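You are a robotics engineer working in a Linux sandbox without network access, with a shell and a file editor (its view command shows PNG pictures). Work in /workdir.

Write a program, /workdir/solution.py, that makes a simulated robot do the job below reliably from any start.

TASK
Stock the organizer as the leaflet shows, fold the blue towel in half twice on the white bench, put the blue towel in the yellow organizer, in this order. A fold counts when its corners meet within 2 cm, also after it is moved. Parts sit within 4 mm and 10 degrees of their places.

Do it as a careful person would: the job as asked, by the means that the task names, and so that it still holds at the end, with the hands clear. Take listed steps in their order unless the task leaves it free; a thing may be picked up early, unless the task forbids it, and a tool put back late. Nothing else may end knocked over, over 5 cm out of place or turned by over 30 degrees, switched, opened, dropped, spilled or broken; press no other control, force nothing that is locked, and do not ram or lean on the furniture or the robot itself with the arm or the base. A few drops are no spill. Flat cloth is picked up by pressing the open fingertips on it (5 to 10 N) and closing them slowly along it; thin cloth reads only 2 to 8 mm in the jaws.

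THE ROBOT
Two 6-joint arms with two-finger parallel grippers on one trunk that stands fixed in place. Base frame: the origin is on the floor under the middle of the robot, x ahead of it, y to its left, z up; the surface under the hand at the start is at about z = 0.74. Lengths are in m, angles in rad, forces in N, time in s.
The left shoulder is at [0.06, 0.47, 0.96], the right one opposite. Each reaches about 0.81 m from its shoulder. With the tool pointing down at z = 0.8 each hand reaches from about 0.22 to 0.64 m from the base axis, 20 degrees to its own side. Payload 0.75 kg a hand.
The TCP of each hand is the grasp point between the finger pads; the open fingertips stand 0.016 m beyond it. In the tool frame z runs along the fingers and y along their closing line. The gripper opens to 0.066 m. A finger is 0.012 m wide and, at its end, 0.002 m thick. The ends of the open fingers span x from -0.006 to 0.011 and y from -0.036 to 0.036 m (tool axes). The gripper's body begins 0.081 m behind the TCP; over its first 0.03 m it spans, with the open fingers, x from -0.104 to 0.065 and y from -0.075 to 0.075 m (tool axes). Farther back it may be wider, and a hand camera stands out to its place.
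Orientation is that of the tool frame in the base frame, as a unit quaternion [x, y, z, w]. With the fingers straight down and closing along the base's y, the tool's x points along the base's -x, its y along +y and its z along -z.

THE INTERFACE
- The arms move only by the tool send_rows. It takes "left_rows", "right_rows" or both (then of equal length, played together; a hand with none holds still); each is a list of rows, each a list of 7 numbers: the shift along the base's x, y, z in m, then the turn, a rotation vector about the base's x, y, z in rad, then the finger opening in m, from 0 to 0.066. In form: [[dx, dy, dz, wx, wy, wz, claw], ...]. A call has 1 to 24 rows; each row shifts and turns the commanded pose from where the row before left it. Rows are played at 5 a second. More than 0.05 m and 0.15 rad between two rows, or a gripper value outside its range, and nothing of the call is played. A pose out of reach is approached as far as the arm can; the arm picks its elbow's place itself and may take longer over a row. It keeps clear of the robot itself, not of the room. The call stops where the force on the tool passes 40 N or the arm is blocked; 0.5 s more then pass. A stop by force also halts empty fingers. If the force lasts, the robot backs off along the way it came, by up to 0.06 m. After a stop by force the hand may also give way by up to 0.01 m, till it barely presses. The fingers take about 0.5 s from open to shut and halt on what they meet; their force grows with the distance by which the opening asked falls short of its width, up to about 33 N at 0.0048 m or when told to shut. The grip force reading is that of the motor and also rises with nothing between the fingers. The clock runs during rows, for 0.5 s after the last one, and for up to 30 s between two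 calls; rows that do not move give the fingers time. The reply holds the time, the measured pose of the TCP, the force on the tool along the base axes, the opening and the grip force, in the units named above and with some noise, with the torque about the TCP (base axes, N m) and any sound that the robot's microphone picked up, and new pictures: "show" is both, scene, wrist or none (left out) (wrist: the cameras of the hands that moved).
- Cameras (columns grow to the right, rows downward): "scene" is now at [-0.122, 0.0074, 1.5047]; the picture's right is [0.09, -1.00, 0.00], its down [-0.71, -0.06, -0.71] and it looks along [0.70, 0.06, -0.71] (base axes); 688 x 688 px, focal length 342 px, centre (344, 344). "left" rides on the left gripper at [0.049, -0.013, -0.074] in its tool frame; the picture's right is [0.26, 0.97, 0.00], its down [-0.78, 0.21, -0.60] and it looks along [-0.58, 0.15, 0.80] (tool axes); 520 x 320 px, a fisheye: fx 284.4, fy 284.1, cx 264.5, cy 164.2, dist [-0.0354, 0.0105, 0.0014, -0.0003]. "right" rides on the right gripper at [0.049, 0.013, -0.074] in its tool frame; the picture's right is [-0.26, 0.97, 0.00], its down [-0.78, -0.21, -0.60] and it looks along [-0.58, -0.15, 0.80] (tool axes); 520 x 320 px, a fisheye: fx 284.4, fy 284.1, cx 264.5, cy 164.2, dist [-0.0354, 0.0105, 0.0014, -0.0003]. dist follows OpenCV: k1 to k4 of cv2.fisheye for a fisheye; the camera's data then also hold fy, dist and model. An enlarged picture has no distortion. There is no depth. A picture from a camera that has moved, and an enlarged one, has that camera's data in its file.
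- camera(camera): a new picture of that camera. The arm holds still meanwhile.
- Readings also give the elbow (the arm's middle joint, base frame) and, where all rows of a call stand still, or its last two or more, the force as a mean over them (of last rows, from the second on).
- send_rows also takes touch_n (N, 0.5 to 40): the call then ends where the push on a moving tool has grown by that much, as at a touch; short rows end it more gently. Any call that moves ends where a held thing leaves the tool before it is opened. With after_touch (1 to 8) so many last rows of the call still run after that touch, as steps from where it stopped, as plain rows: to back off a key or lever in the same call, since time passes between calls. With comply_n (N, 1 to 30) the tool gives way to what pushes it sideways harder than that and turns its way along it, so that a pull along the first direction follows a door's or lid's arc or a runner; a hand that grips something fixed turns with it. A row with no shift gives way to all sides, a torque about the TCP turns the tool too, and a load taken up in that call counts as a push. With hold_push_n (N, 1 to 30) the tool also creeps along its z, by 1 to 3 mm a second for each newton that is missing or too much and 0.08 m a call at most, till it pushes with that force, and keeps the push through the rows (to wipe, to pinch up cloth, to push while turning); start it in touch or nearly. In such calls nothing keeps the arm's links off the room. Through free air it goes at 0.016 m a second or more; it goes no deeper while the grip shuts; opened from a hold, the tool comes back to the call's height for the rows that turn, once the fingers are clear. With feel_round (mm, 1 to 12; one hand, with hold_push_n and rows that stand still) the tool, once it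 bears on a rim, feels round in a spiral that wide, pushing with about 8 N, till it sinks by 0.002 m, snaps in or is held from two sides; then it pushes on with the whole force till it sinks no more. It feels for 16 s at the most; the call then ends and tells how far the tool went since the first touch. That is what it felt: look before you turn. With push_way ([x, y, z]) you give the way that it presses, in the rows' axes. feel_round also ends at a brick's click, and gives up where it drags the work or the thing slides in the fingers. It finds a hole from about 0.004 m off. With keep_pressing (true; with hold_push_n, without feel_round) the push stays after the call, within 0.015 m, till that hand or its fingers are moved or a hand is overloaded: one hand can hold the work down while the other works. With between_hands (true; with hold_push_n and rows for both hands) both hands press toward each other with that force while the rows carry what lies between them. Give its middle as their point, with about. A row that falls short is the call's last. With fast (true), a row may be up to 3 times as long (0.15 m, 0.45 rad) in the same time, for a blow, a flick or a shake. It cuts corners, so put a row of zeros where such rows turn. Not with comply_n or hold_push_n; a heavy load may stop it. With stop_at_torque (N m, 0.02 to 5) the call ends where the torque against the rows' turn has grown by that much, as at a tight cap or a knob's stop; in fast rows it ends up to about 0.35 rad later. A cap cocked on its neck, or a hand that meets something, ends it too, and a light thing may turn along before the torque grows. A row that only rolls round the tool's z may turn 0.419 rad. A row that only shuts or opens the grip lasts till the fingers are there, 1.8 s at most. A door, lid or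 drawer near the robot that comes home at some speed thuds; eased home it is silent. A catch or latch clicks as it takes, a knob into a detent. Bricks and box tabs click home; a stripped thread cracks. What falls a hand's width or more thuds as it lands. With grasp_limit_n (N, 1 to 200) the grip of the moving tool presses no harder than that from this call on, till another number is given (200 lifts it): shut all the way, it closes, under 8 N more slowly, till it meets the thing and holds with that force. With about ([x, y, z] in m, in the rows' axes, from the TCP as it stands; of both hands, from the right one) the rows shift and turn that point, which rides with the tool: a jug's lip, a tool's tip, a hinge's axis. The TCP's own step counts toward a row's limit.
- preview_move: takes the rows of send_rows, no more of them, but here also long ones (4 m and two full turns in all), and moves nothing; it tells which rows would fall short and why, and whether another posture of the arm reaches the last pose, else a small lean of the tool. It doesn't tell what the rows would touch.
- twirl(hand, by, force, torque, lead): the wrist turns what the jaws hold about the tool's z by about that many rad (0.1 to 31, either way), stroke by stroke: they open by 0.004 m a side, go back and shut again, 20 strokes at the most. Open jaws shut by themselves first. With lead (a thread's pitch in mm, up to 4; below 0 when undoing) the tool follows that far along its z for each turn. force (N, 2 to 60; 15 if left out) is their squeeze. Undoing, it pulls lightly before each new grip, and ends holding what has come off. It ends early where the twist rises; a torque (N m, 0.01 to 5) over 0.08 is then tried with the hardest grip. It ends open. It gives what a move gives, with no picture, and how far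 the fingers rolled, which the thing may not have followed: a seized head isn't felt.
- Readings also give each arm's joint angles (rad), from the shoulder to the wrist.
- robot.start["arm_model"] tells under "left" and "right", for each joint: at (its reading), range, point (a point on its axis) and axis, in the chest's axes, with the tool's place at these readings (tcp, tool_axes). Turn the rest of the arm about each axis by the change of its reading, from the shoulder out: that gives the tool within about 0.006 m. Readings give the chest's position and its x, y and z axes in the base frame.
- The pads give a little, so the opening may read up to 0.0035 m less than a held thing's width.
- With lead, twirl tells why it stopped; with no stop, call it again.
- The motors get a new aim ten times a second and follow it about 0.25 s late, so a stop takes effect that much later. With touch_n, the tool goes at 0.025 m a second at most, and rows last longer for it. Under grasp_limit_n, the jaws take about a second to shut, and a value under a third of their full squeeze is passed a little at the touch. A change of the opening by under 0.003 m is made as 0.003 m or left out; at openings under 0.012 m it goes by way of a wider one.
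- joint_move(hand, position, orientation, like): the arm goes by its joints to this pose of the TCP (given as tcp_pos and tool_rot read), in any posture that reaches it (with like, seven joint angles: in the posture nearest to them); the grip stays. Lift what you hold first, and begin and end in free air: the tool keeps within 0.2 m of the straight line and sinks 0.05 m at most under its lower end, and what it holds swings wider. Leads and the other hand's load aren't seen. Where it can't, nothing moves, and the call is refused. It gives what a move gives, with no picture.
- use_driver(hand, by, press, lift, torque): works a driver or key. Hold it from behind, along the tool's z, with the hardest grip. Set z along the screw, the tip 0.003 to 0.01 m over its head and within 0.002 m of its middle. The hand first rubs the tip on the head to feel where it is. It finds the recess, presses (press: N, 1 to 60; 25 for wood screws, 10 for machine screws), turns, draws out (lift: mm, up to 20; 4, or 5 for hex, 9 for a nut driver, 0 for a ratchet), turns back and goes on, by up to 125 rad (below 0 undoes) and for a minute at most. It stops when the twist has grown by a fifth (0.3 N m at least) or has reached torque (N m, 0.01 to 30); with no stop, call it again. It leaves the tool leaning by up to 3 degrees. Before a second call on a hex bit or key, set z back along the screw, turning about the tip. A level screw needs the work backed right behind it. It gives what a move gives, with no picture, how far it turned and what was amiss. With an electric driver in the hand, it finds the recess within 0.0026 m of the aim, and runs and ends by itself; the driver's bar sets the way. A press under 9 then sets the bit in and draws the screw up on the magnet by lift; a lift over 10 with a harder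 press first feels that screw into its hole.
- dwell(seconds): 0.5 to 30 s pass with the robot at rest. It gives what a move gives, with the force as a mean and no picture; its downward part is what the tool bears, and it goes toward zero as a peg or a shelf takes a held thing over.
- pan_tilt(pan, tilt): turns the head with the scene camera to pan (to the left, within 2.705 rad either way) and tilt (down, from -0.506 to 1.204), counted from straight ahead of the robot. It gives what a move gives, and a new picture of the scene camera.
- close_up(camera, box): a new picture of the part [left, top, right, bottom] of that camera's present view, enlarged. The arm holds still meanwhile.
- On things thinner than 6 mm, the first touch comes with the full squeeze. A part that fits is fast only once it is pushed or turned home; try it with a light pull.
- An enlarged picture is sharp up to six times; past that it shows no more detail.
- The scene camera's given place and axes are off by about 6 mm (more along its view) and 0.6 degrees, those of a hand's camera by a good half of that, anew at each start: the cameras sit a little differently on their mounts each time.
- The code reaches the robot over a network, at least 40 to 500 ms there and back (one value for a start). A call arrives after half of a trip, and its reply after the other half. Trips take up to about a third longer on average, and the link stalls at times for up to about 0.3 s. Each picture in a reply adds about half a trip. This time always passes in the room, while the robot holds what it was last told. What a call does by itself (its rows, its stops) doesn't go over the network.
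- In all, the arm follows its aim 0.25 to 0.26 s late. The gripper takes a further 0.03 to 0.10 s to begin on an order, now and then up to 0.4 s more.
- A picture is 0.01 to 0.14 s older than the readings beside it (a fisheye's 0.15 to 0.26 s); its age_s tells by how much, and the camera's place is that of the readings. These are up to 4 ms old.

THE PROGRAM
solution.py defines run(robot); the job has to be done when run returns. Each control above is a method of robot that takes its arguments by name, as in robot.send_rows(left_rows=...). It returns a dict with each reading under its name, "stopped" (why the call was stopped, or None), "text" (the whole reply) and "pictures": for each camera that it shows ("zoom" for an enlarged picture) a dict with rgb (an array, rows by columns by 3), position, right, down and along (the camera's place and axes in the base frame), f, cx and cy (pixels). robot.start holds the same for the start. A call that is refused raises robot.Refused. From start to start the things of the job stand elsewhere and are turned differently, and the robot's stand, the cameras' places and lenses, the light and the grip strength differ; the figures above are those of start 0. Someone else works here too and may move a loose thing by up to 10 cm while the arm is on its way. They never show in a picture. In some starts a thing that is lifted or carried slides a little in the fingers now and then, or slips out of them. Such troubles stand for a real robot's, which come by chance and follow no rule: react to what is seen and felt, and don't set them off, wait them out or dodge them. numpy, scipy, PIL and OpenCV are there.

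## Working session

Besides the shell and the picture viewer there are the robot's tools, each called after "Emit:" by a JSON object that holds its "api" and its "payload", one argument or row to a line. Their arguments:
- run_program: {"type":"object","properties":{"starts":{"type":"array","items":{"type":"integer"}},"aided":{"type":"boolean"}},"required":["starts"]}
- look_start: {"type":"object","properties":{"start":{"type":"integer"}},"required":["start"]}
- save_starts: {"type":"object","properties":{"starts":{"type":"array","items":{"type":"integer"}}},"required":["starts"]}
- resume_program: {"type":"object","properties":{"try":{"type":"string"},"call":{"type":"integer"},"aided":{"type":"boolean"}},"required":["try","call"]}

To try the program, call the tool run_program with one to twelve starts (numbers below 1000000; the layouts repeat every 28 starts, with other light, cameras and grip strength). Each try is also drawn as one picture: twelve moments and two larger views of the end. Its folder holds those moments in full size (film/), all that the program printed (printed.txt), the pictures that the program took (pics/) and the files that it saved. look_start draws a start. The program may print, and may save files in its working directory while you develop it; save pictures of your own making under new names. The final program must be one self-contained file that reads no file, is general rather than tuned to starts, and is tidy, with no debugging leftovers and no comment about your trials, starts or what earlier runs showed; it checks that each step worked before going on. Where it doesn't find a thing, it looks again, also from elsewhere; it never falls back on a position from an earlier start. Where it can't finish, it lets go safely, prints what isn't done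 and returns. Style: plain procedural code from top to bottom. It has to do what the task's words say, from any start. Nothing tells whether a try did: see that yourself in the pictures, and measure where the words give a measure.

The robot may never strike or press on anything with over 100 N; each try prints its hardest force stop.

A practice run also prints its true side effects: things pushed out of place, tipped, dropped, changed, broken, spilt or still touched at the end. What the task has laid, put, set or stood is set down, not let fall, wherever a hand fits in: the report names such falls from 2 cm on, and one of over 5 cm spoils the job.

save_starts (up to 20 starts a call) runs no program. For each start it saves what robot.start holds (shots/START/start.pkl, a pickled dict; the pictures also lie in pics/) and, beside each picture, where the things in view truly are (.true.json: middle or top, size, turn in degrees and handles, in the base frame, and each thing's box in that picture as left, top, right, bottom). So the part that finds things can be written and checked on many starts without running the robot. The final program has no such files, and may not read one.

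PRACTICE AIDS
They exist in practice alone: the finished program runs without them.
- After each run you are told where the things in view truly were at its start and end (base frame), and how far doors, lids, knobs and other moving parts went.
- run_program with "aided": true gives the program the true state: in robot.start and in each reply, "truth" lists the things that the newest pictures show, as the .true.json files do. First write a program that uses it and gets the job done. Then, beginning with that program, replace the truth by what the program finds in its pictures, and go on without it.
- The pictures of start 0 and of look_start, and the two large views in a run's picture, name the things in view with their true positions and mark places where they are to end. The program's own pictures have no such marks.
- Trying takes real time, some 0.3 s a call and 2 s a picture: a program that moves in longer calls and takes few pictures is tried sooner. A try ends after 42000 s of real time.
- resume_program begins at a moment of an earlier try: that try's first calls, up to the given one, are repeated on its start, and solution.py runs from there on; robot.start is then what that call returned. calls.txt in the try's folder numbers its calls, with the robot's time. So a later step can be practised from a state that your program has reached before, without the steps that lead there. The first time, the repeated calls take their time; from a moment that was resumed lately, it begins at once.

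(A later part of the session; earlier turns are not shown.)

View /workdir/view/a.png

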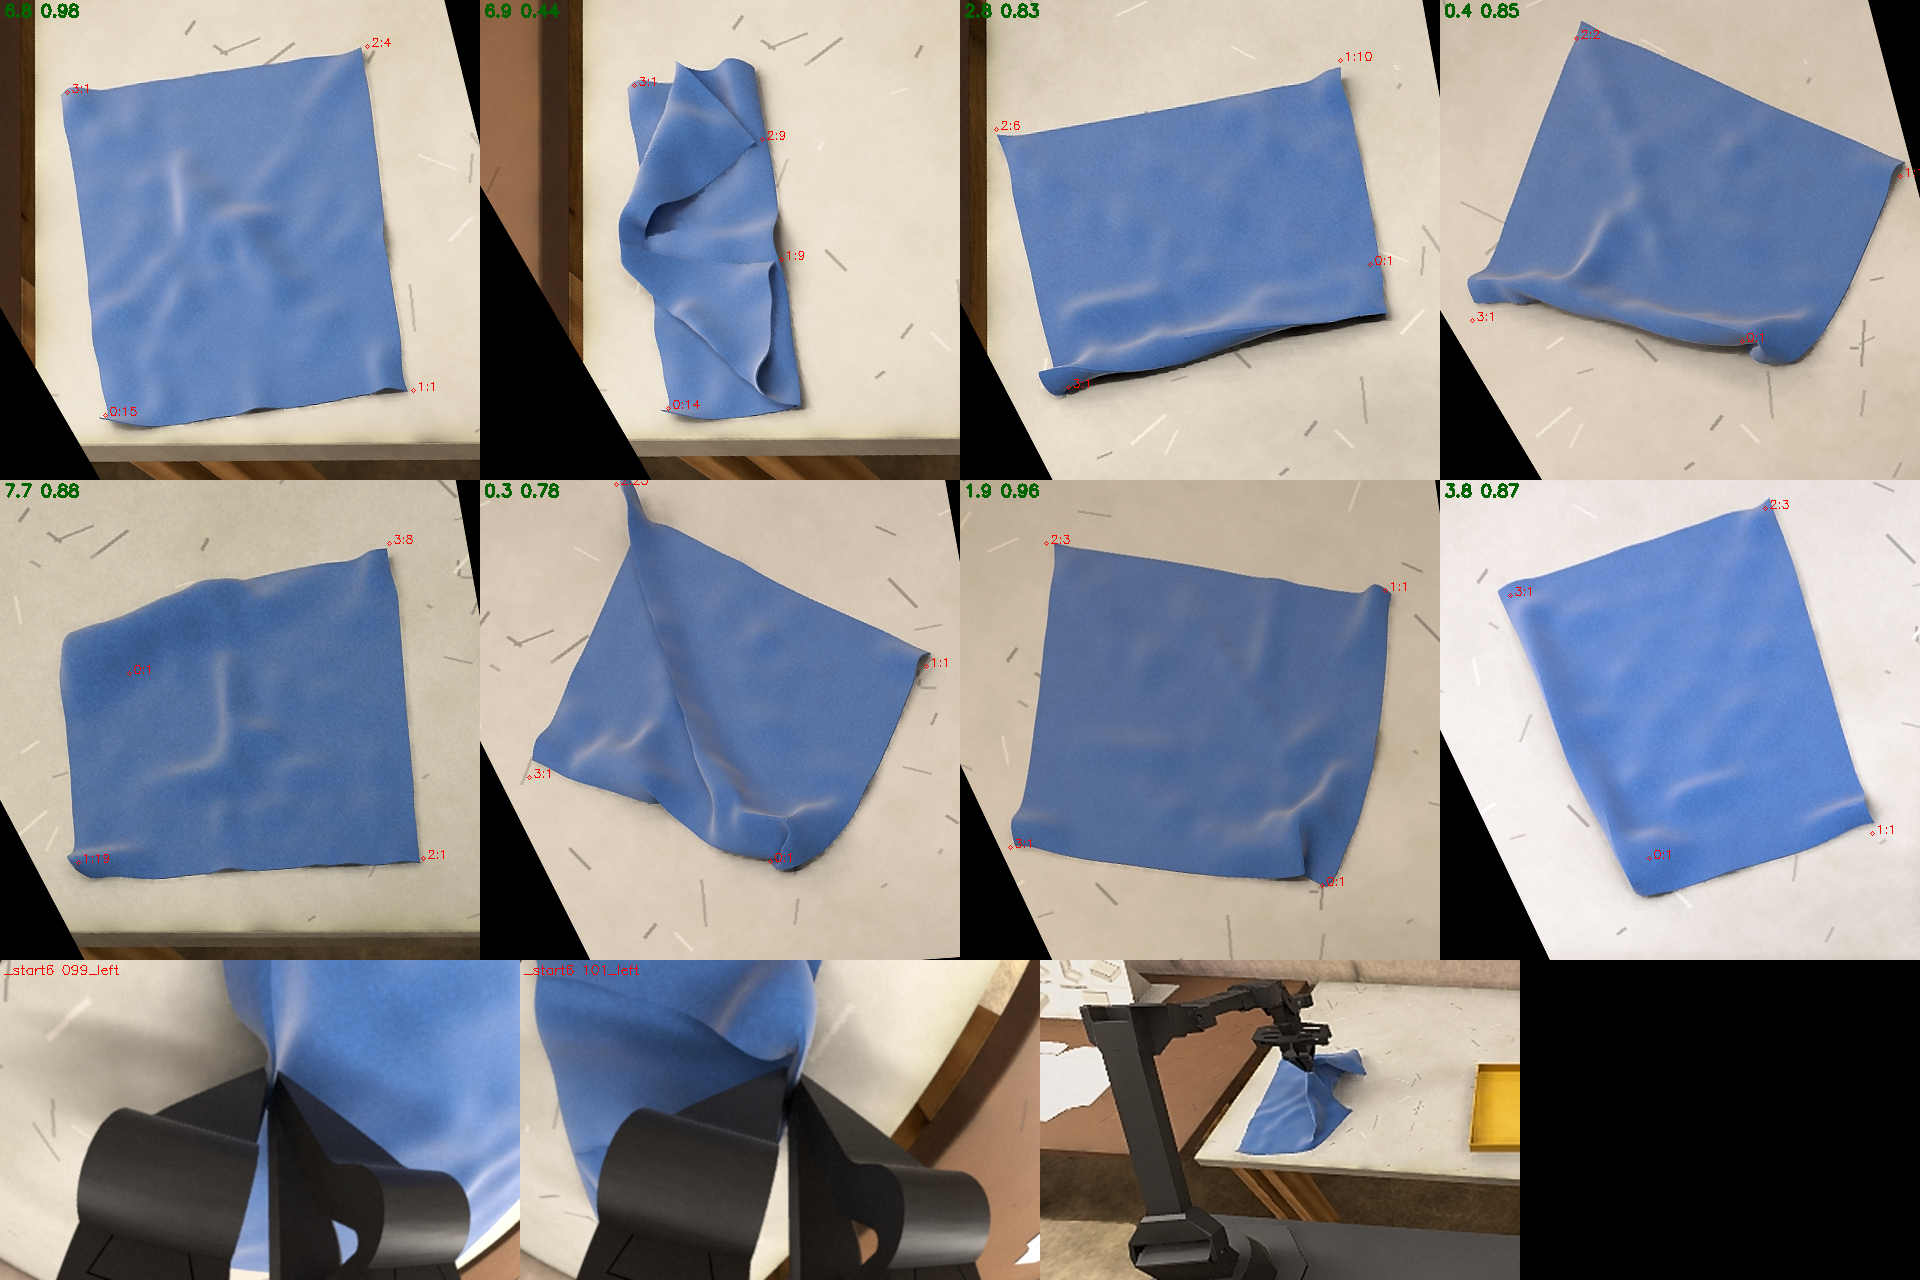

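```bash
cd /workdir; ls -la dev runs | head -80; wc -l dev/*.py
```

```text
dev:
total 48752
drwxr-xr-x 2 agent agent     4096 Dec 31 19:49 .
drwxr-xr-x 9 agent agent     4096 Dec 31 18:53 ..
-rw-r--r-- 1 agent agent      487 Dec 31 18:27 an1.py
-rw-r--r-- 1 agent agent     1900 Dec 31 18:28 an2.py
-rw-r--r-- 1 agent agent     2489 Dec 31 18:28 an3.py
-rw-r--r-- 1 agent agent      809 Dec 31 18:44 an4.py
-rw-r--r-- 1 agent agent     1464 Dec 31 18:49 an5.py
-rwxr-xr-x 1 agent agent      156 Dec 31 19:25 b.sh
-rw-r--r-- 1 agent agent     1449 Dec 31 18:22 base.py
-rw-r--r-- 1 agent agent 49787014 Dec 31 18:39 cal0.pkl
-rw-r--r-- 1 agent agent     3384 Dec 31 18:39 cal0.py
-rw-r--r-- 1 agent agent     3018 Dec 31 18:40 cal1.py
-rw-r--r-- 1 agent agent      958 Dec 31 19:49 crop.py
-rw-r--r-- 1 agent agent     1765 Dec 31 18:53 e1.py
-rw-r--r-- 1 agent agent     2057 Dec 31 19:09 e2.py
-rw-r--r-- 1 agent agent     2517 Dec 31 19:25 e3.py
-rw-r--r-- 1 agent agent     1741 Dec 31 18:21 kin0.py
-rw-r--r-- 1 agent agent     3069 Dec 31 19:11 mock.py
-rw-r--r-- 1 agent agent      668 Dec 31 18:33 mont.py
-rw-r--r-- 1 agent agent     1994 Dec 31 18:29 motion.py
-rw-r--r-- 1 agent agent    20301 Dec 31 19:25 p1_core.py
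-rw-r--r-- 1 agent agent    11095 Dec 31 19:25 p4_towel.py
-rw-r--r-- 1 agent agent      509 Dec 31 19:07 s1.py
-rw-r--r-- 1 agent agent      936 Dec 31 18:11 sheet0.py
-rw-r--r-- 1 agent agent     1361 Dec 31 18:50 t1.py
-rw-r--r-- 1 agent agent      537 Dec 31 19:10 tops.py
-rw-r--r-- 1 agent agent     2664 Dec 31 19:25 x_dev.py

runs:
total 168
drwxr-xr-x 42 agent agent 4096 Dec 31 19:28 .
drwxr-xr-x  9 agent agent 4096 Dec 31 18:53 ..
drwxr-xr-x  3 agent agent 4096 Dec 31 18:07 002_start1
drwxr-xr-x  4 agent agent 4096 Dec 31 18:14 004_start0
drwxr-xr-x  4 agent agent 4096 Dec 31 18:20 005_start0
drwxr-xr-x  4 agent agent 4096 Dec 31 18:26 006_start0
drwxr-xr-x  4 agent agent 4096 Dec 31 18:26 006_start1
drwxr-xr-x  4 agent agent 4096 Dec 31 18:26 006_start8
drwxr-xr-x  4 agent agent 4096 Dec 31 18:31 007_start0
drwxr-xr-x  4 agent agent 4096 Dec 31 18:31 007_start1
drwxr-xr-x  4 agent agent 4096 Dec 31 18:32 007_start3
drwxr-xr-x  4 agent agent 4096 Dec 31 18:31 007_start8
drwxr-xr-x  4 agent agent 4096 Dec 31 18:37 008_start2
drwxr-xr-x  4 agent agent 4096 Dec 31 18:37 008_start24
drwxr-xr-x  4 agent agent 4096 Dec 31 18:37 008_start5
drwxr-xr-x  4 agent agent 4096 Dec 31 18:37 008_start9
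drwxr-xr-x  4 agent agent 4096 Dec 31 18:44 009_start5
drwxr-xr-x  4 agent agent 4096 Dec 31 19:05 010_start0
drwxr-xr-x  4 agent agent 4096 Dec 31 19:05 010_start1
drwxr-xr-x  4 agent agent 4096 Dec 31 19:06 010_start2
drwxr-xr-x  4 agent agent 4096 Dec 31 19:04 010_start3
drwxr-xr-x  4 agent agent 4096 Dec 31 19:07 010_start4
drwxr-xr-x  4 agent agent 4096 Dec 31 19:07 010_start6
drwxr-xr-x  4 agent agent 4096 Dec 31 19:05 010_start7
drwxr-xr-x  4 agent agent 4096 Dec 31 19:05 010_start8
drwxr-xr-x  4 agent agent 4096 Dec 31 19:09 011_start0
drwxr-xr-x  4 agent agent 4096 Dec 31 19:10 011_start1
drwxr-xr-x  4 agent agent 4096 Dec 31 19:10 011_start2
drwxr-xr-x  4 agent agent 4096 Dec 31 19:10 011_start3
drwxr-xr-x  4 agent agent 4096 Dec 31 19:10 011_start4
drwxr-xr-x  4 agent agent 4096 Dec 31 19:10 011_start7
drwxr-xr-x  4 agent agent 4096 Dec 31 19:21 012_start0
drwxr-xr-x  4 agent agent 4096 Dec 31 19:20 012_start1
drwxr-xr-x  4 agent agent 4096 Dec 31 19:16 012_start2
drwxr-xr-x  4 agent agent 4096 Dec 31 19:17 012_start3
drwxr-xr-x  4 agent agent 4096 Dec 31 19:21 012_start7
drwxr-xr-x  4 agent agent 4096 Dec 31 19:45 013_start0
drwxr-xr-x  4 agent agent 4096 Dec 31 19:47 013_start1
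drwxr-xr-x  4 agent agent 4096 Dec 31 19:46 013_start2
drwxr-xr-x  4 agent agent 4096 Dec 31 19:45 013_start3
drwxr-xr-x  4 agent agent 4096 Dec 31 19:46 013_start6
drwxr-xr-x  4 agent agent 4096 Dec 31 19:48 013_start7
   10 dev/an1.py
   37 dev/an2.py
   44 dev/an3.py
   15 dev/an4.py
   28 dev/an5.py
   23 dev/base.py
   61 dev/cal0.py
   46 dev/cal1.py
   13 dev/crop.py
   27 dev/e1.py
   34 dev/e2.py
   41 dev/e3.py
   35 dev/kin0.py
   46 dev/mock.py
   13 dev/mont.py
   39 dev/motion.py
  457 dev/p1_core.py
  235 dev/p4_towel.py
   10 dev/s1.py
   20 dev/sheet0.py
   23 dev/t1.py
    9 dev/tops.py
   49 dev/x_dev.py
 1315 total
```

```bash
cd /workdir; cat dev/p1_core.py
```

```text
import cv2
import numpy as np
from scipy.optimize import least_squares
from scipy.spatial import cKDTree
from scipy.spatial.transform import Rotation

# ---------------------------------------------------------------- the robot and the bench

BENCH = 0.74
SHOULDER = {'left': np.array([0.06, 0.47, 0.96]), 'right': np.array([0.06, -0.47, 0.96])}
SIDE = {'left': 1, 'right': -1}
UPPER_ARM, BEND, FOREARM, HAND = np.hypot(0.0595, 0.3), np.arctan2(0.0595, 0.3), 0.3, 0.1998
REACH = 0.59                 # the farthest that the wrist is sent from the shoulder
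TIP = 0.016                  # the fingertips beyond the TCP
OPEN = 0.066
DOWN = np.diag([-1.0, 1.0, -1.0])
UP = np.array([0.0, 0.0, 1.0])

# What is known of each arm (readings, friction state, calibration) and of the scene camera.
ARM = {hand: {'slack': np.zeros(6), 'grip': OPEN, 'error': np.zeros(14)} for hand in SHOULDER}
SCENE = {'error': np.zeros(6)}


class GiveUp(Exception):
    """A step can't be finished."""


# ---------------------------------------------------------------- geometry

def rot(vector):
    return Rotation.from_rotvec(vector).as_matrix()


def rot_y(angle):
    c, s = np.cos(angle), np.sin(angle)
    return np.array([[c, 0, s], [0, 1, 0], [-s, 0, c]])


def rot_z(angle):
    c, s = np.cos(angle), np.sin(angle)
    return np.array([[c, -s, 0], [s, c, 0], [0, 0, 1]])


def norm(vectors):
    return np.linalg.norm(vectors, axis=-1)


def unit(vectors):
    return vectors / np.maximum(norm(vectors), 1e-12)[..., None]


def wrap(angle):
    return (angle + np.pi) % (2 * np.pi) - np.pi


def bearing(vector):
    return np.arctan2(vector[1], vector[0])


def heading(angle):
    return np.array([np.cos(angle), np.sin(angle)])


def at(point, z):
    return np.array([point[0], point[1], z])


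def tool(yaw, tilt=0.0):
    """Fingers down, closing across the heading yaw, their tips tilted toward that heading."""
    return rot_z(yaw) @ rot_y(-tilt) @ DOWN


def turn_between(a, b):
    return Rotation.from_matrix(b @ a.T).as_rotvec()


def yaw_of(hand, pose):
    """The hand's yaw, counted so that it lies within the wrist's range round the arm's own bearing."""
    outward = bearing(pose[0] - HAND * pose[1][:, 2] - SHOULDER[hand])
    return outward + wrap(bearing(pose[1][:, 1]) - np.pi / 2 - outward)


def line(hand, start, end, step=0.035, turn=0.13):
    """Poses along the straight way between two poses, without the first."""
    shift, swing = end[0] - start[0], yaw_of(hand, end) - yaw_of(hand, start)
    lean = turn_between(start[1], rot_z(-swing) @ end[1])
    count = max(1, int(np.ceil(max(norm(shift) / step, np.hypot(swing, norm(lean)) / turn))))
    return [(start[0] + shift * t, rot_z(swing * t) @ rot(lean * t) @ start[1]) for t in np.arange(1, count + 1) / count]


# ---------------------------------------------------------------- the arm's model

def forward(hand, q):
    upper = rot_z(q[0]) @ rot_y(q[1])
    fore = upper @ rot_y(q[2])
    axes = fore @ rot_z(q[3]) @ rot_y(q[4]) @ rot_z(q[5])
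    return SHOULDER[hand] + upper @ [0.0595, 0, 0.3] + FOREARM * fore[:, 2] + HAND * axes[:, 2], axes


def inverse(hand, position, axes):
    wrist = position - HAND * axes[:, 2] - SHOULDER[hand]
    fold = np.arccos(np.clip((wrist @ wrist - UPPER_ARM ** 2 - FOREARM ** 2) / (2 * UPPER_ARM * FOREARM), -1, 1))
    waist = bearing(wrist)
    lift = (np.arctan2(norm(wrist[:2]), wrist[2]) - BEND
            - np.arctan2(FOREARM * np.sin(fold), UPPER_ARM + FOREARM * np.cos(fold)))
    rest = (rot_z(waist) @ rot_y(lift + fold + BEND)).T @ axes
    return np.array([waist, lift, fold + BEND, bearing(rest[:, 2]), np.arccos(np.clip(rest[2, 2], -1, 1)),
                     np.arctan2(rest[2, 1], -rest[2, 0])])


def reaches(hand, position, axes):
    span = norm(position - HAND * axes[:, 2] - SHOULDER[hand])
    q = inverse(hand, position, axes)
    return 0.16 < span < REACH and abs(q[3]) < 1.6 and 0.25 < q[4] < 2.08 and abs(q[5]) < 2.9


def joint_error(q, error):
    """How far the joints truly are from their readings: an offset each, and a sag under the arm's weight."""
    upper, fore, hand = np.sin([q[1] + BEND, q[1] + q[2], q[1] + q[2] + q[4]])
    sag = error[12:14] * [(upper + 0.7 * fore + 0.15 * hand) / 1.5 - 0.8, fore + 0.2 * hand - 1]
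    return error[:6] + [0, sag[0], sag[1], 0, 0, 0]


def true_pose(hand, read, error):
    q = inverse(hand, *read)
    return forward(hand, q + joint_error(q, error))


def read_joints(hand, pose):
    """The joint readings at which the tool truly has this pose."""
    q, error = inverse(hand, *pose), ARM[hand]['error']
    return q - joint_error(q - joint_error(q, error), error)


def lead(q, slack):
    """How far the command has to run ahead of the joints, slack being the way (-1 to 1) they last went."""
    out = UPPER_ARM * np.sin(q[1] + BEND) + FOREARM * np.sin(q[1] + q[2]) + HAND * np.sin(q[1] + q[2] + q[4])
    band = np.array([0.002, np.interp(out, [0.3, 0.4, 0.55], [0.013, 0.016, 0.02]), 0.007, 0.002, 0.002, 0.001])
    return slack * band + [0, np.interp(out, [0.35, 0.55], [0, -0.016]), 0, 0, 0, 0]


def tcp(hand):
    return true_pose(hand, ARM[hand]['read'], ARM[hand]['error'])


# ---------------------------------------------------------------- cameras

def given_camera(picture):
    camera = dict(picture, pos=np.array(picture['position']))
    camera['axes'] = np.column_stack([picture['right'], picture['down'], picture['along']])
    return camera


def scene_camera(picture, error):
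    camera = given_camera(picture)
    camera.update(pos=camera['pos'] + error[:3], axes=rot(error[3:]) @ camera['axes'])
    return camera


def hand_camera(picture, hand, read, error):
    camera = given_camera(picture)
    position, axes = true_pose(hand, read, error)
    camera.update(pos=position + axes @ ((camera['pos'] - read[0]) @ read[1] + error[6:9]),
                  axes=axes @ rot(error[9:12]) @ read[1].T @ camera['axes'])
    return camera


def lens(camera, angle):
    return 1 + sum(k * angle ** (2 * i + 2) for i, k in enumerate(camera['dist']))


def project(camera, points):
    local = (points - camera['pos']) @ camera['axes']
    if 'dist' in camera:
        radius = np.maximum(norm(local[..., :2]), 1e-9)
        angle = np.arctan2(radius, local[..., 2])
        scale = angle * lens(camera, angle) / radius
    else:
        scale = 1 / np.maximum(local[..., 2], 1e-6)
    return local[..., :2] * scale[..., None] * [camera['f'], camera.get('fy', camera['f'])] + [camera['cx'], camera['cy']]


def rays(camera, pixels):
    flat = (np.asarray(pixels) - [camera['cx'], camera['cy']]) / [camera['f'], camera.get('fy', camera['f'])]
    depth = np.ones(flat.shape[:-1])
    if 'dist' in camera:
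        angle = bent = np.maximum(norm(flat), 1e-9)
        for _ in range(6):
            angle = bent / lens(camera, angle)
        depth = bent / np.tan(angle)
    return unit(np.concatenate([flat, depth[..., None]], -1)) @ camera['axes'].T


def on_level(origin, directions, z=BENCH):
    return origin + directions * ((z - origin[2]) / np.minimum(directions[..., 2], -0.05))[..., None]


def sample(camera, points, image=None, outside=0):
    """The picture's values where these points (a grid) appear in it."""
    pixels = project(camera, points).astype(np.float32)
    return cv2.remap(camera['rgb'] if image is None else image, pixels[..., 0], pixels[..., 1], cv2.INTER_LINEAR,
                     borderValue=outside)


def level_grid(middle, half, pitch, z=BENCH):
    steps = np.arange(-half, half, pitch)
    return np.stack(np.broadcast_arrays(middle[0] + steps[:, None], middle[1] + steps[None], z), -1)


def box_around(camera, points):
    pixels = project(camera, np.asarray(points))
    size = camera['rgb'].shape[1::-1]
    low, high = np.clip(pixels.min(0), 0, np.subtract(size, 12)), np.clip(pixels.max(0), 12, size)
    return [int(low[0]), int(low[1]), int(max(high[0], low[0] + 12)), int(max(high[1], low[1] + 12))]


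def scene_zoom(robot, middle, half):
    """An enlarged picture of the scene camera round a point."""
    camera = scene_camera(SCENE['picture'], SCENE['error'])
    corners = [middle + half * (a * camera['axes'][:, 0] + b * camera['axes'][:, 1]) for a in (-1, 1) for b in (-1, 1)]
    picture = note(robot.close_up(camera='scene', box=box_around(camera, corners)))['pictures']['zoom']
    return scene_camera(picture, SCENE['error'])


def hand_view(robot, hand):
    picture = note(robot.camera(camera=hand))['pictures'][hand]
    return hand_camera(picture, hand, ARM[hand]['read'], ARM[hand]['error'])


# ---------------------------------------------------------------- moving

def note(reply):
    for hand, arm in ARM.items():
        if hand + '_tcp_pos' in reply:
            arm['read'] = np.array(reply[hand + '_tcp_pos']), Rotation.from_quat(reply[hand + '_tool_rot']).as_matrix()
            arm['width'] = reply[hand + '_grip_width']
            arm['force'] = np.array(reply[hand + '_wrist_force'])
    return reply


def send(robot, commands, grips, **options):
    """Plays each hand's list of command poses, the first of which is where its command stands."""
    rows = {hand: [] for hand in commands}
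    for k in range(1, len(next(iter(commands.values())))):
        steps = {hand: np.r_[poses[k][0] - poses[k - 1][0], turn_between(poses[k - 1][1], poses[k][1])]
                 for hand, poses in commands.items()}
        parts = int(max(max(norm(s[:3]) / 0.049, norm(s[3:]) / 0.147) for s in steps.values())) + 1
        for hand, step in steps.items():
            rows[hand] += [[*map(float, step / parts), float(grips[hand][k - 1])]] * parts
    count = len(next(iter(rows.values())))
    for first in range(0, count, 24):
        asked = {hand + '_rows': rows[hand][first:first + 24] for hand in rows}
        asked.update({name: value for name, value in options.items() if name != 'show' or first + 24 >= count})
        reply = note(robot.send_rows(**asked))
        for hand in rows:
            ARM[hand]['grip'] = asked[hand + '_rows'][-1][6]
        if reply['stopped']:
            break
    return reply


def follow(robot, paths, grip=None, **options):
    """Moves each hand through its true poses, with the command leading the joints by their friction."""
    count = max(map(len, paths.values()))
    commands, grips = {}, {}
    for hand, path in paths.items():
        arm = ARM[hand]
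        q = inverse(hand, *arm['read'])
        commands[hand] = [forward(hand, q + lead(q, arm['slack']))]
        for pose in path + path[-1:] * (count - len(path)):
            before, q = q, read_joints(hand, pose)
            arm['slack'] = np.clip(arm['slack'] + (q - before) / 0.0015, -1, 1)
            commands[hand].append(forward(hand, q + lead(q, arm['slack'])))
        grips[hand] = np.broadcast_to(arm['grip'] if grip is None else grip, count)
    return send(robot, commands, grips, **options)


def move(robot, hand, position, axes, step=0.035, **options):
    return follow(robot, {hand: line(hand, tcp(hand), (np.array(position, float), axes), step)}, **options)


def move_through(robot, hand, poses, step=0.035, **options):
    path = [tcp(hand)]
    for pose in poses:
        path += line(hand, path[-1], pose, step)
    return follow(robot, {hand: path[1:]}, **options)


def settle(robot, hand, position, axes, within=0.0015, tries=3):
    """Corrects what is left of a move."""
    for _ in range(tries):
        if norm(tcp(hand)[0] - position) < within:
            break
        move(robot, hand, position, axes)


def hold_still(robot, hand, grips, **options):
    """Rows that move only the fingers."""
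    still = [ARM[hand]['read']] * (len(grips) + 1)
    return send(robot, {hand: still}, {hand: grips}, **options)


def parked(hand):
    """A pose in which the arm hides nothing of the bench from the scene camera."""
    return np.array([0.22, 0.72 * SIDE[hand], 1.02]), tool(0.7 * SIDE[hand])


# ---------------------------------------------------------------- calibration on the bench's scratches

def scratches(camera, middle, half):
    """The scratches near a point: for each its ray in the camera's axes, then numbers for its shade and direction."""
    grid = level_grid(middle, half, 0.001)
    colour = cv2.GaussianBlur(sample(camera, grid).astype(np.float32), (0, 0), 0.8) + 1
    grey = colour.mean(2)
    bare = (np.ptp(colour, axis=2) < 0.33 * colour.max(2)) & (colour[..., 2] < 1.12 * colour[..., 0]) & (grey > 20)
    if bare.sum() < 1000:
        return np.zeros((0, 6))
    bare &= grey > 0.42 * np.percentile(grey[bare], 85)
    bare &= camera['pos'][2] - BENCH > 0.5 * norm(grid - camera['pos'])
    bare = cv2.erode(bare.astype(np.uint8), np.ones((7, 7)))
    contrast = np.log((grey + 0.5) / (cv2.medianBlur(np.clip(grey, 0, 255).astype(np.uint8), 17) + 1.0))
    found = []
    for shade, least in ((-1, 0.055), (1, 0.045)):
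        count, labels, stats, _ = cv2.connectedComponentsWithStats((shade * contrast > least).astype(np.uint8))
        for label in np.flatnonzero((stats[:, 4] >= 10) & (stats[:, 4] < 250)):
            left, top, width, height = stats[label, :4]
            cells = tuple(np.add(np.nonzero(labels[top:top + height, left:left + width] == label), [[top], [left]]))
            weights = shade * contrast[cells]
            if not bare[cells].all() or weights.max() < 1.5 * least:
                continue
            spread, ways = np.linalg.eigh(np.cov(grid[cells][:, :2].T, aweights=weights))
            if spread[0] < 0.0016 ** 2:
                ray = unit((weights @ grid[cells] / weights.sum() - camera['pos']) @ camera['axes'])
                length = min(np.sqrt(12 * spread[1]), 0.015)
                found.append([*ray, 0.05 * shade, *(0.8 * length * heading(2 * bearing(ways[:, 1])))])
    return np.array(found).reshape(-1, 6)


def laid_out(camera, marks):
    """The scratches' places on the bench, followed by their shades and directions."""
    return np.column_stack([on_level(camera['pos'], marks[:, :3] @ camera['axes'].T)[:, :2], marks[:, 3:]])


def finger_mask(pictures):
    """What stays dark in all of a hand's pictures."""
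    grey = np.percentile([picture['rgb'].max(2) for picture in pictures], 70, axis=0).astype(np.float32)
    dark, light = np.percentile(grey, [12, 70])
    return cv2.GaussianBlur(grey, (0, 0), 0.6) < (dark + light) / 2


FINGER_CORNERS = np.array([[0.0072, -0.0334, TIP], [0.0072, 0.0334, TIP]])


def fingertip_pixels(camera, read, mask):
    """Where the outermost corners of the open fingers are in a hand's picture."""
    pixels, tips = np.column_stack([columns, rows]), []
    for corner in FINGER_CORNERS:
        tip, back = project(camera, read[0] + np.array([corner, corner - [0.003, 0, 0.02]]) @ read[1].T)
        near = pixels[norm(pixels - tip) < 28]
        if len(near) < 20:
            return None
        height = near @ unit(tip - back)
        tips.append(near[height > height.max() - 0.7].mean(0))
    return np.array(tips)


def rough_error(hand, views, tree):
    """The joint offsets for the turn of the hand that lays most of its scratches on the scene camera's."""
    steps = np.radians(np.arange(-7.5, 7.6, 1.5))
    turns = Rotation.from_rotvec(np.stack(np.meshgrid(steps, steps, steps), -1).reshape(-1, 3)).as_matrix()
    score = np.zeros(len(turns))
    for picture, read, marks in views:
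        camera, waist = given_camera(picture), rot_z(inverse(hand, *read)[0])
        turned = waist @ turns @ waist.T
        origins = (read[0] + turned @ (camera['pos'] - read[0]))[:, None]
        ways = np.einsum('tij,nj->tni', turned @ camera['axes'], marks[:, :3])
        places = (origins + ways * (BENCH - origins[..., 2:]) / ways[..., 2:])[..., :2]
        looks = np.broadcast_to(marks[:, 3:], (len(turns), len(marks), 3))
        score += np.exp(-0.5 * (tree.query(np.concatenate([places, looks], -1))[0] / 0.008) ** 2).sum(1)
    read = views[0][1]
    waist = rot_z(inverse(hand, *read)[0])
    best = waist @ turns[np.argmax(score)] @ waist.T
    return np.r_[inverse(hand, read[0], best @ read[1]) - inverse(hand, *read), np.zeros(8)]


def fit_errors(scene_marks, views, tips):
    """Fits the errors of the scene camera and of both arms. Returns them, and each hand's count of matches."""
    def errors(x):
        return {'scene': x[:6], 'left': x[6:20], 'right': x[20:]}

    def mapped(x):
        return laid_out(scene_camera(SCENE['picture'], x[:6]), scene_marks)

    def seen(x):
        return np.vstack([laid_out(hand_camera(picture, hand, read, errors(x)[hand]), marks)
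                          for hand in ARM for picture, read, marks in views[hand]])

    def misfit(x):
        parts = [((seen(x) - mapped(x)[nearest])[matched, :2] / 0.0012).ravel(), x / usual]
        for hand in ARM:
            if tips[hand] is not None:
                picture, read, _ = views[hand][0]
                position, axes = true_pose(hand, read, errors(x)[hand])
                corners = project(hand_camera(picture, hand, read, errors(x)[hand]), position + FINGER_CORNERS @ axes.T)
                parts.append((corners - tips[hand]).ravel() / 0.8)
        return np.concatenate(parts)

    usual = np.r_[[0.006] * 3, [0.008] * 3, np.tile([0.05] * 6 + [0.003] * 3 + [0.005] * 3 + [0.02] * 2, 2)]
    tree = cKDTree(mapped(np.zeros(6)))
    x = np.concatenate([np.zeros(6)] + [rough_error(hand, views[hand], tree) for hand in ARM])
    for gate in (0.02, 0.014, 0.01, 0.007, 0.006, 0.005):
        gaps, nearest = cKDTree(mapped(x)).query(seen(x))
        matched = gaps < gate
        x = least_squares(misfit, x, loss='soft_l1', x_scale=usual, max_nfev=6).x
    close = norm((seen(x) - mapped(x)[nearest])[:, :2]) < 0.0015
    split = sum(len(marks) for _, _, marks in views['left'])
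    return errors(x), {'left': close[:split].sum(), 'right': close[split:].sum()}


# For the left hand (the right one mirrors them): x, y, z, yaw, tilt.
SURVEY = [(0.36, 0.47, 0.93, 0.0, 0.0), (0.51, 0.47, 0.93, 0.0, 0.0), (0.59, 0.42, 0.92, -0.8, 0.0),
          (0.67, 0.40, 0.94, -0.15, 0.45), (0.52, 0.38, 0.96, -0.2, -0.35), (0.52, 0.31, 0.93, 0.8, 0.0),
          (0.41, 0.44, 0.92, 1.2, 0.0), (0.43, 0.27, 0.92, -0.5, 0.0), (0.36, 0.33, 0.92, -1.5, 0.0)]


def calibrate(robot):
    """Finds how far the arms and the cameras are from where they are read."""
    follow(robot, {hand: line(hand, tcp(hand), parked(hand), 0.045) for hand in ARM})
    SCENE['picture'] = note(robot.pan_tilt(pan=0.08, tilt=0.85))['pictures']['scene']
    SCENE['bench'] = [scene_zoom(robot, np.array([0.55, y, BENCH]), 0.31) for y in (0.5, 0.05, -0.38)]
    scene_marks = np.vstack([scratches(camera, (0.58, y), 0.38) for camera, y in zip(SCENE['bench'], (0.5, 0.05, -0.38))])
    views = {hand: [] for hand in ARM}
    for shift in ([0, 0, 0], [-0.03, -0.06, 0.03], [0.0, 0.07, 0.0]):
        for x, y, z, yaw, tilt in SURVEY:
            goals = {hand: ((np.array([x, y, z]) + shift) * [1, SIDE[hand], 1], tool(yaw * SIDE[hand], tilt)) for hand in ARM}
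            follow(robot, {hand: line(hand, tcp(hand), goals[hand], 0.04) for hand in ARM})
            pictures = send(robot, {hand: [ARM[hand]['read']] * 2 for hand in ARM}, {hand: [OPEN] for hand in ARM},
                            show='wrist')['pictures']
            for hand in ARM:
                camera = given_camera(pictures[hand])
                marks = scratches(camera, camera['pos'] + 0.15 * camera['axes'][:, 2], 0.36)
                views[hand].append((pictures[hand], ARM[hand]['read'], marks))
        tips = {}
        for hand in ARM:
            ARM[hand]['fingers'] = finger_mask([view[0] for view in views[hand]])
            tips[hand] = fingertip_pixels(given_camera(views[hand][0][0]), views[hand][0][1], ARM[hand]['fingers'])
        errors, matches = fit_errors(scene_marks, views, tips)
        if min(matches.values()) >= 35:
            break
    else:
        raise GiveUp('the hands could not be located over the bench')
    SCENE['error'] = errors['scene']
    SCENE['bench'] = [scene_camera(camera, SCENE['error']) for camera in SCENE['bench']]
    for hand in ARM:
        ARM[hand]['error'] = errors[hand]
    return {hand: [hand_camera(picture, hand, read, errors[hand]) for picture, read, _ in views[hand]] for hand in ARM}
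```

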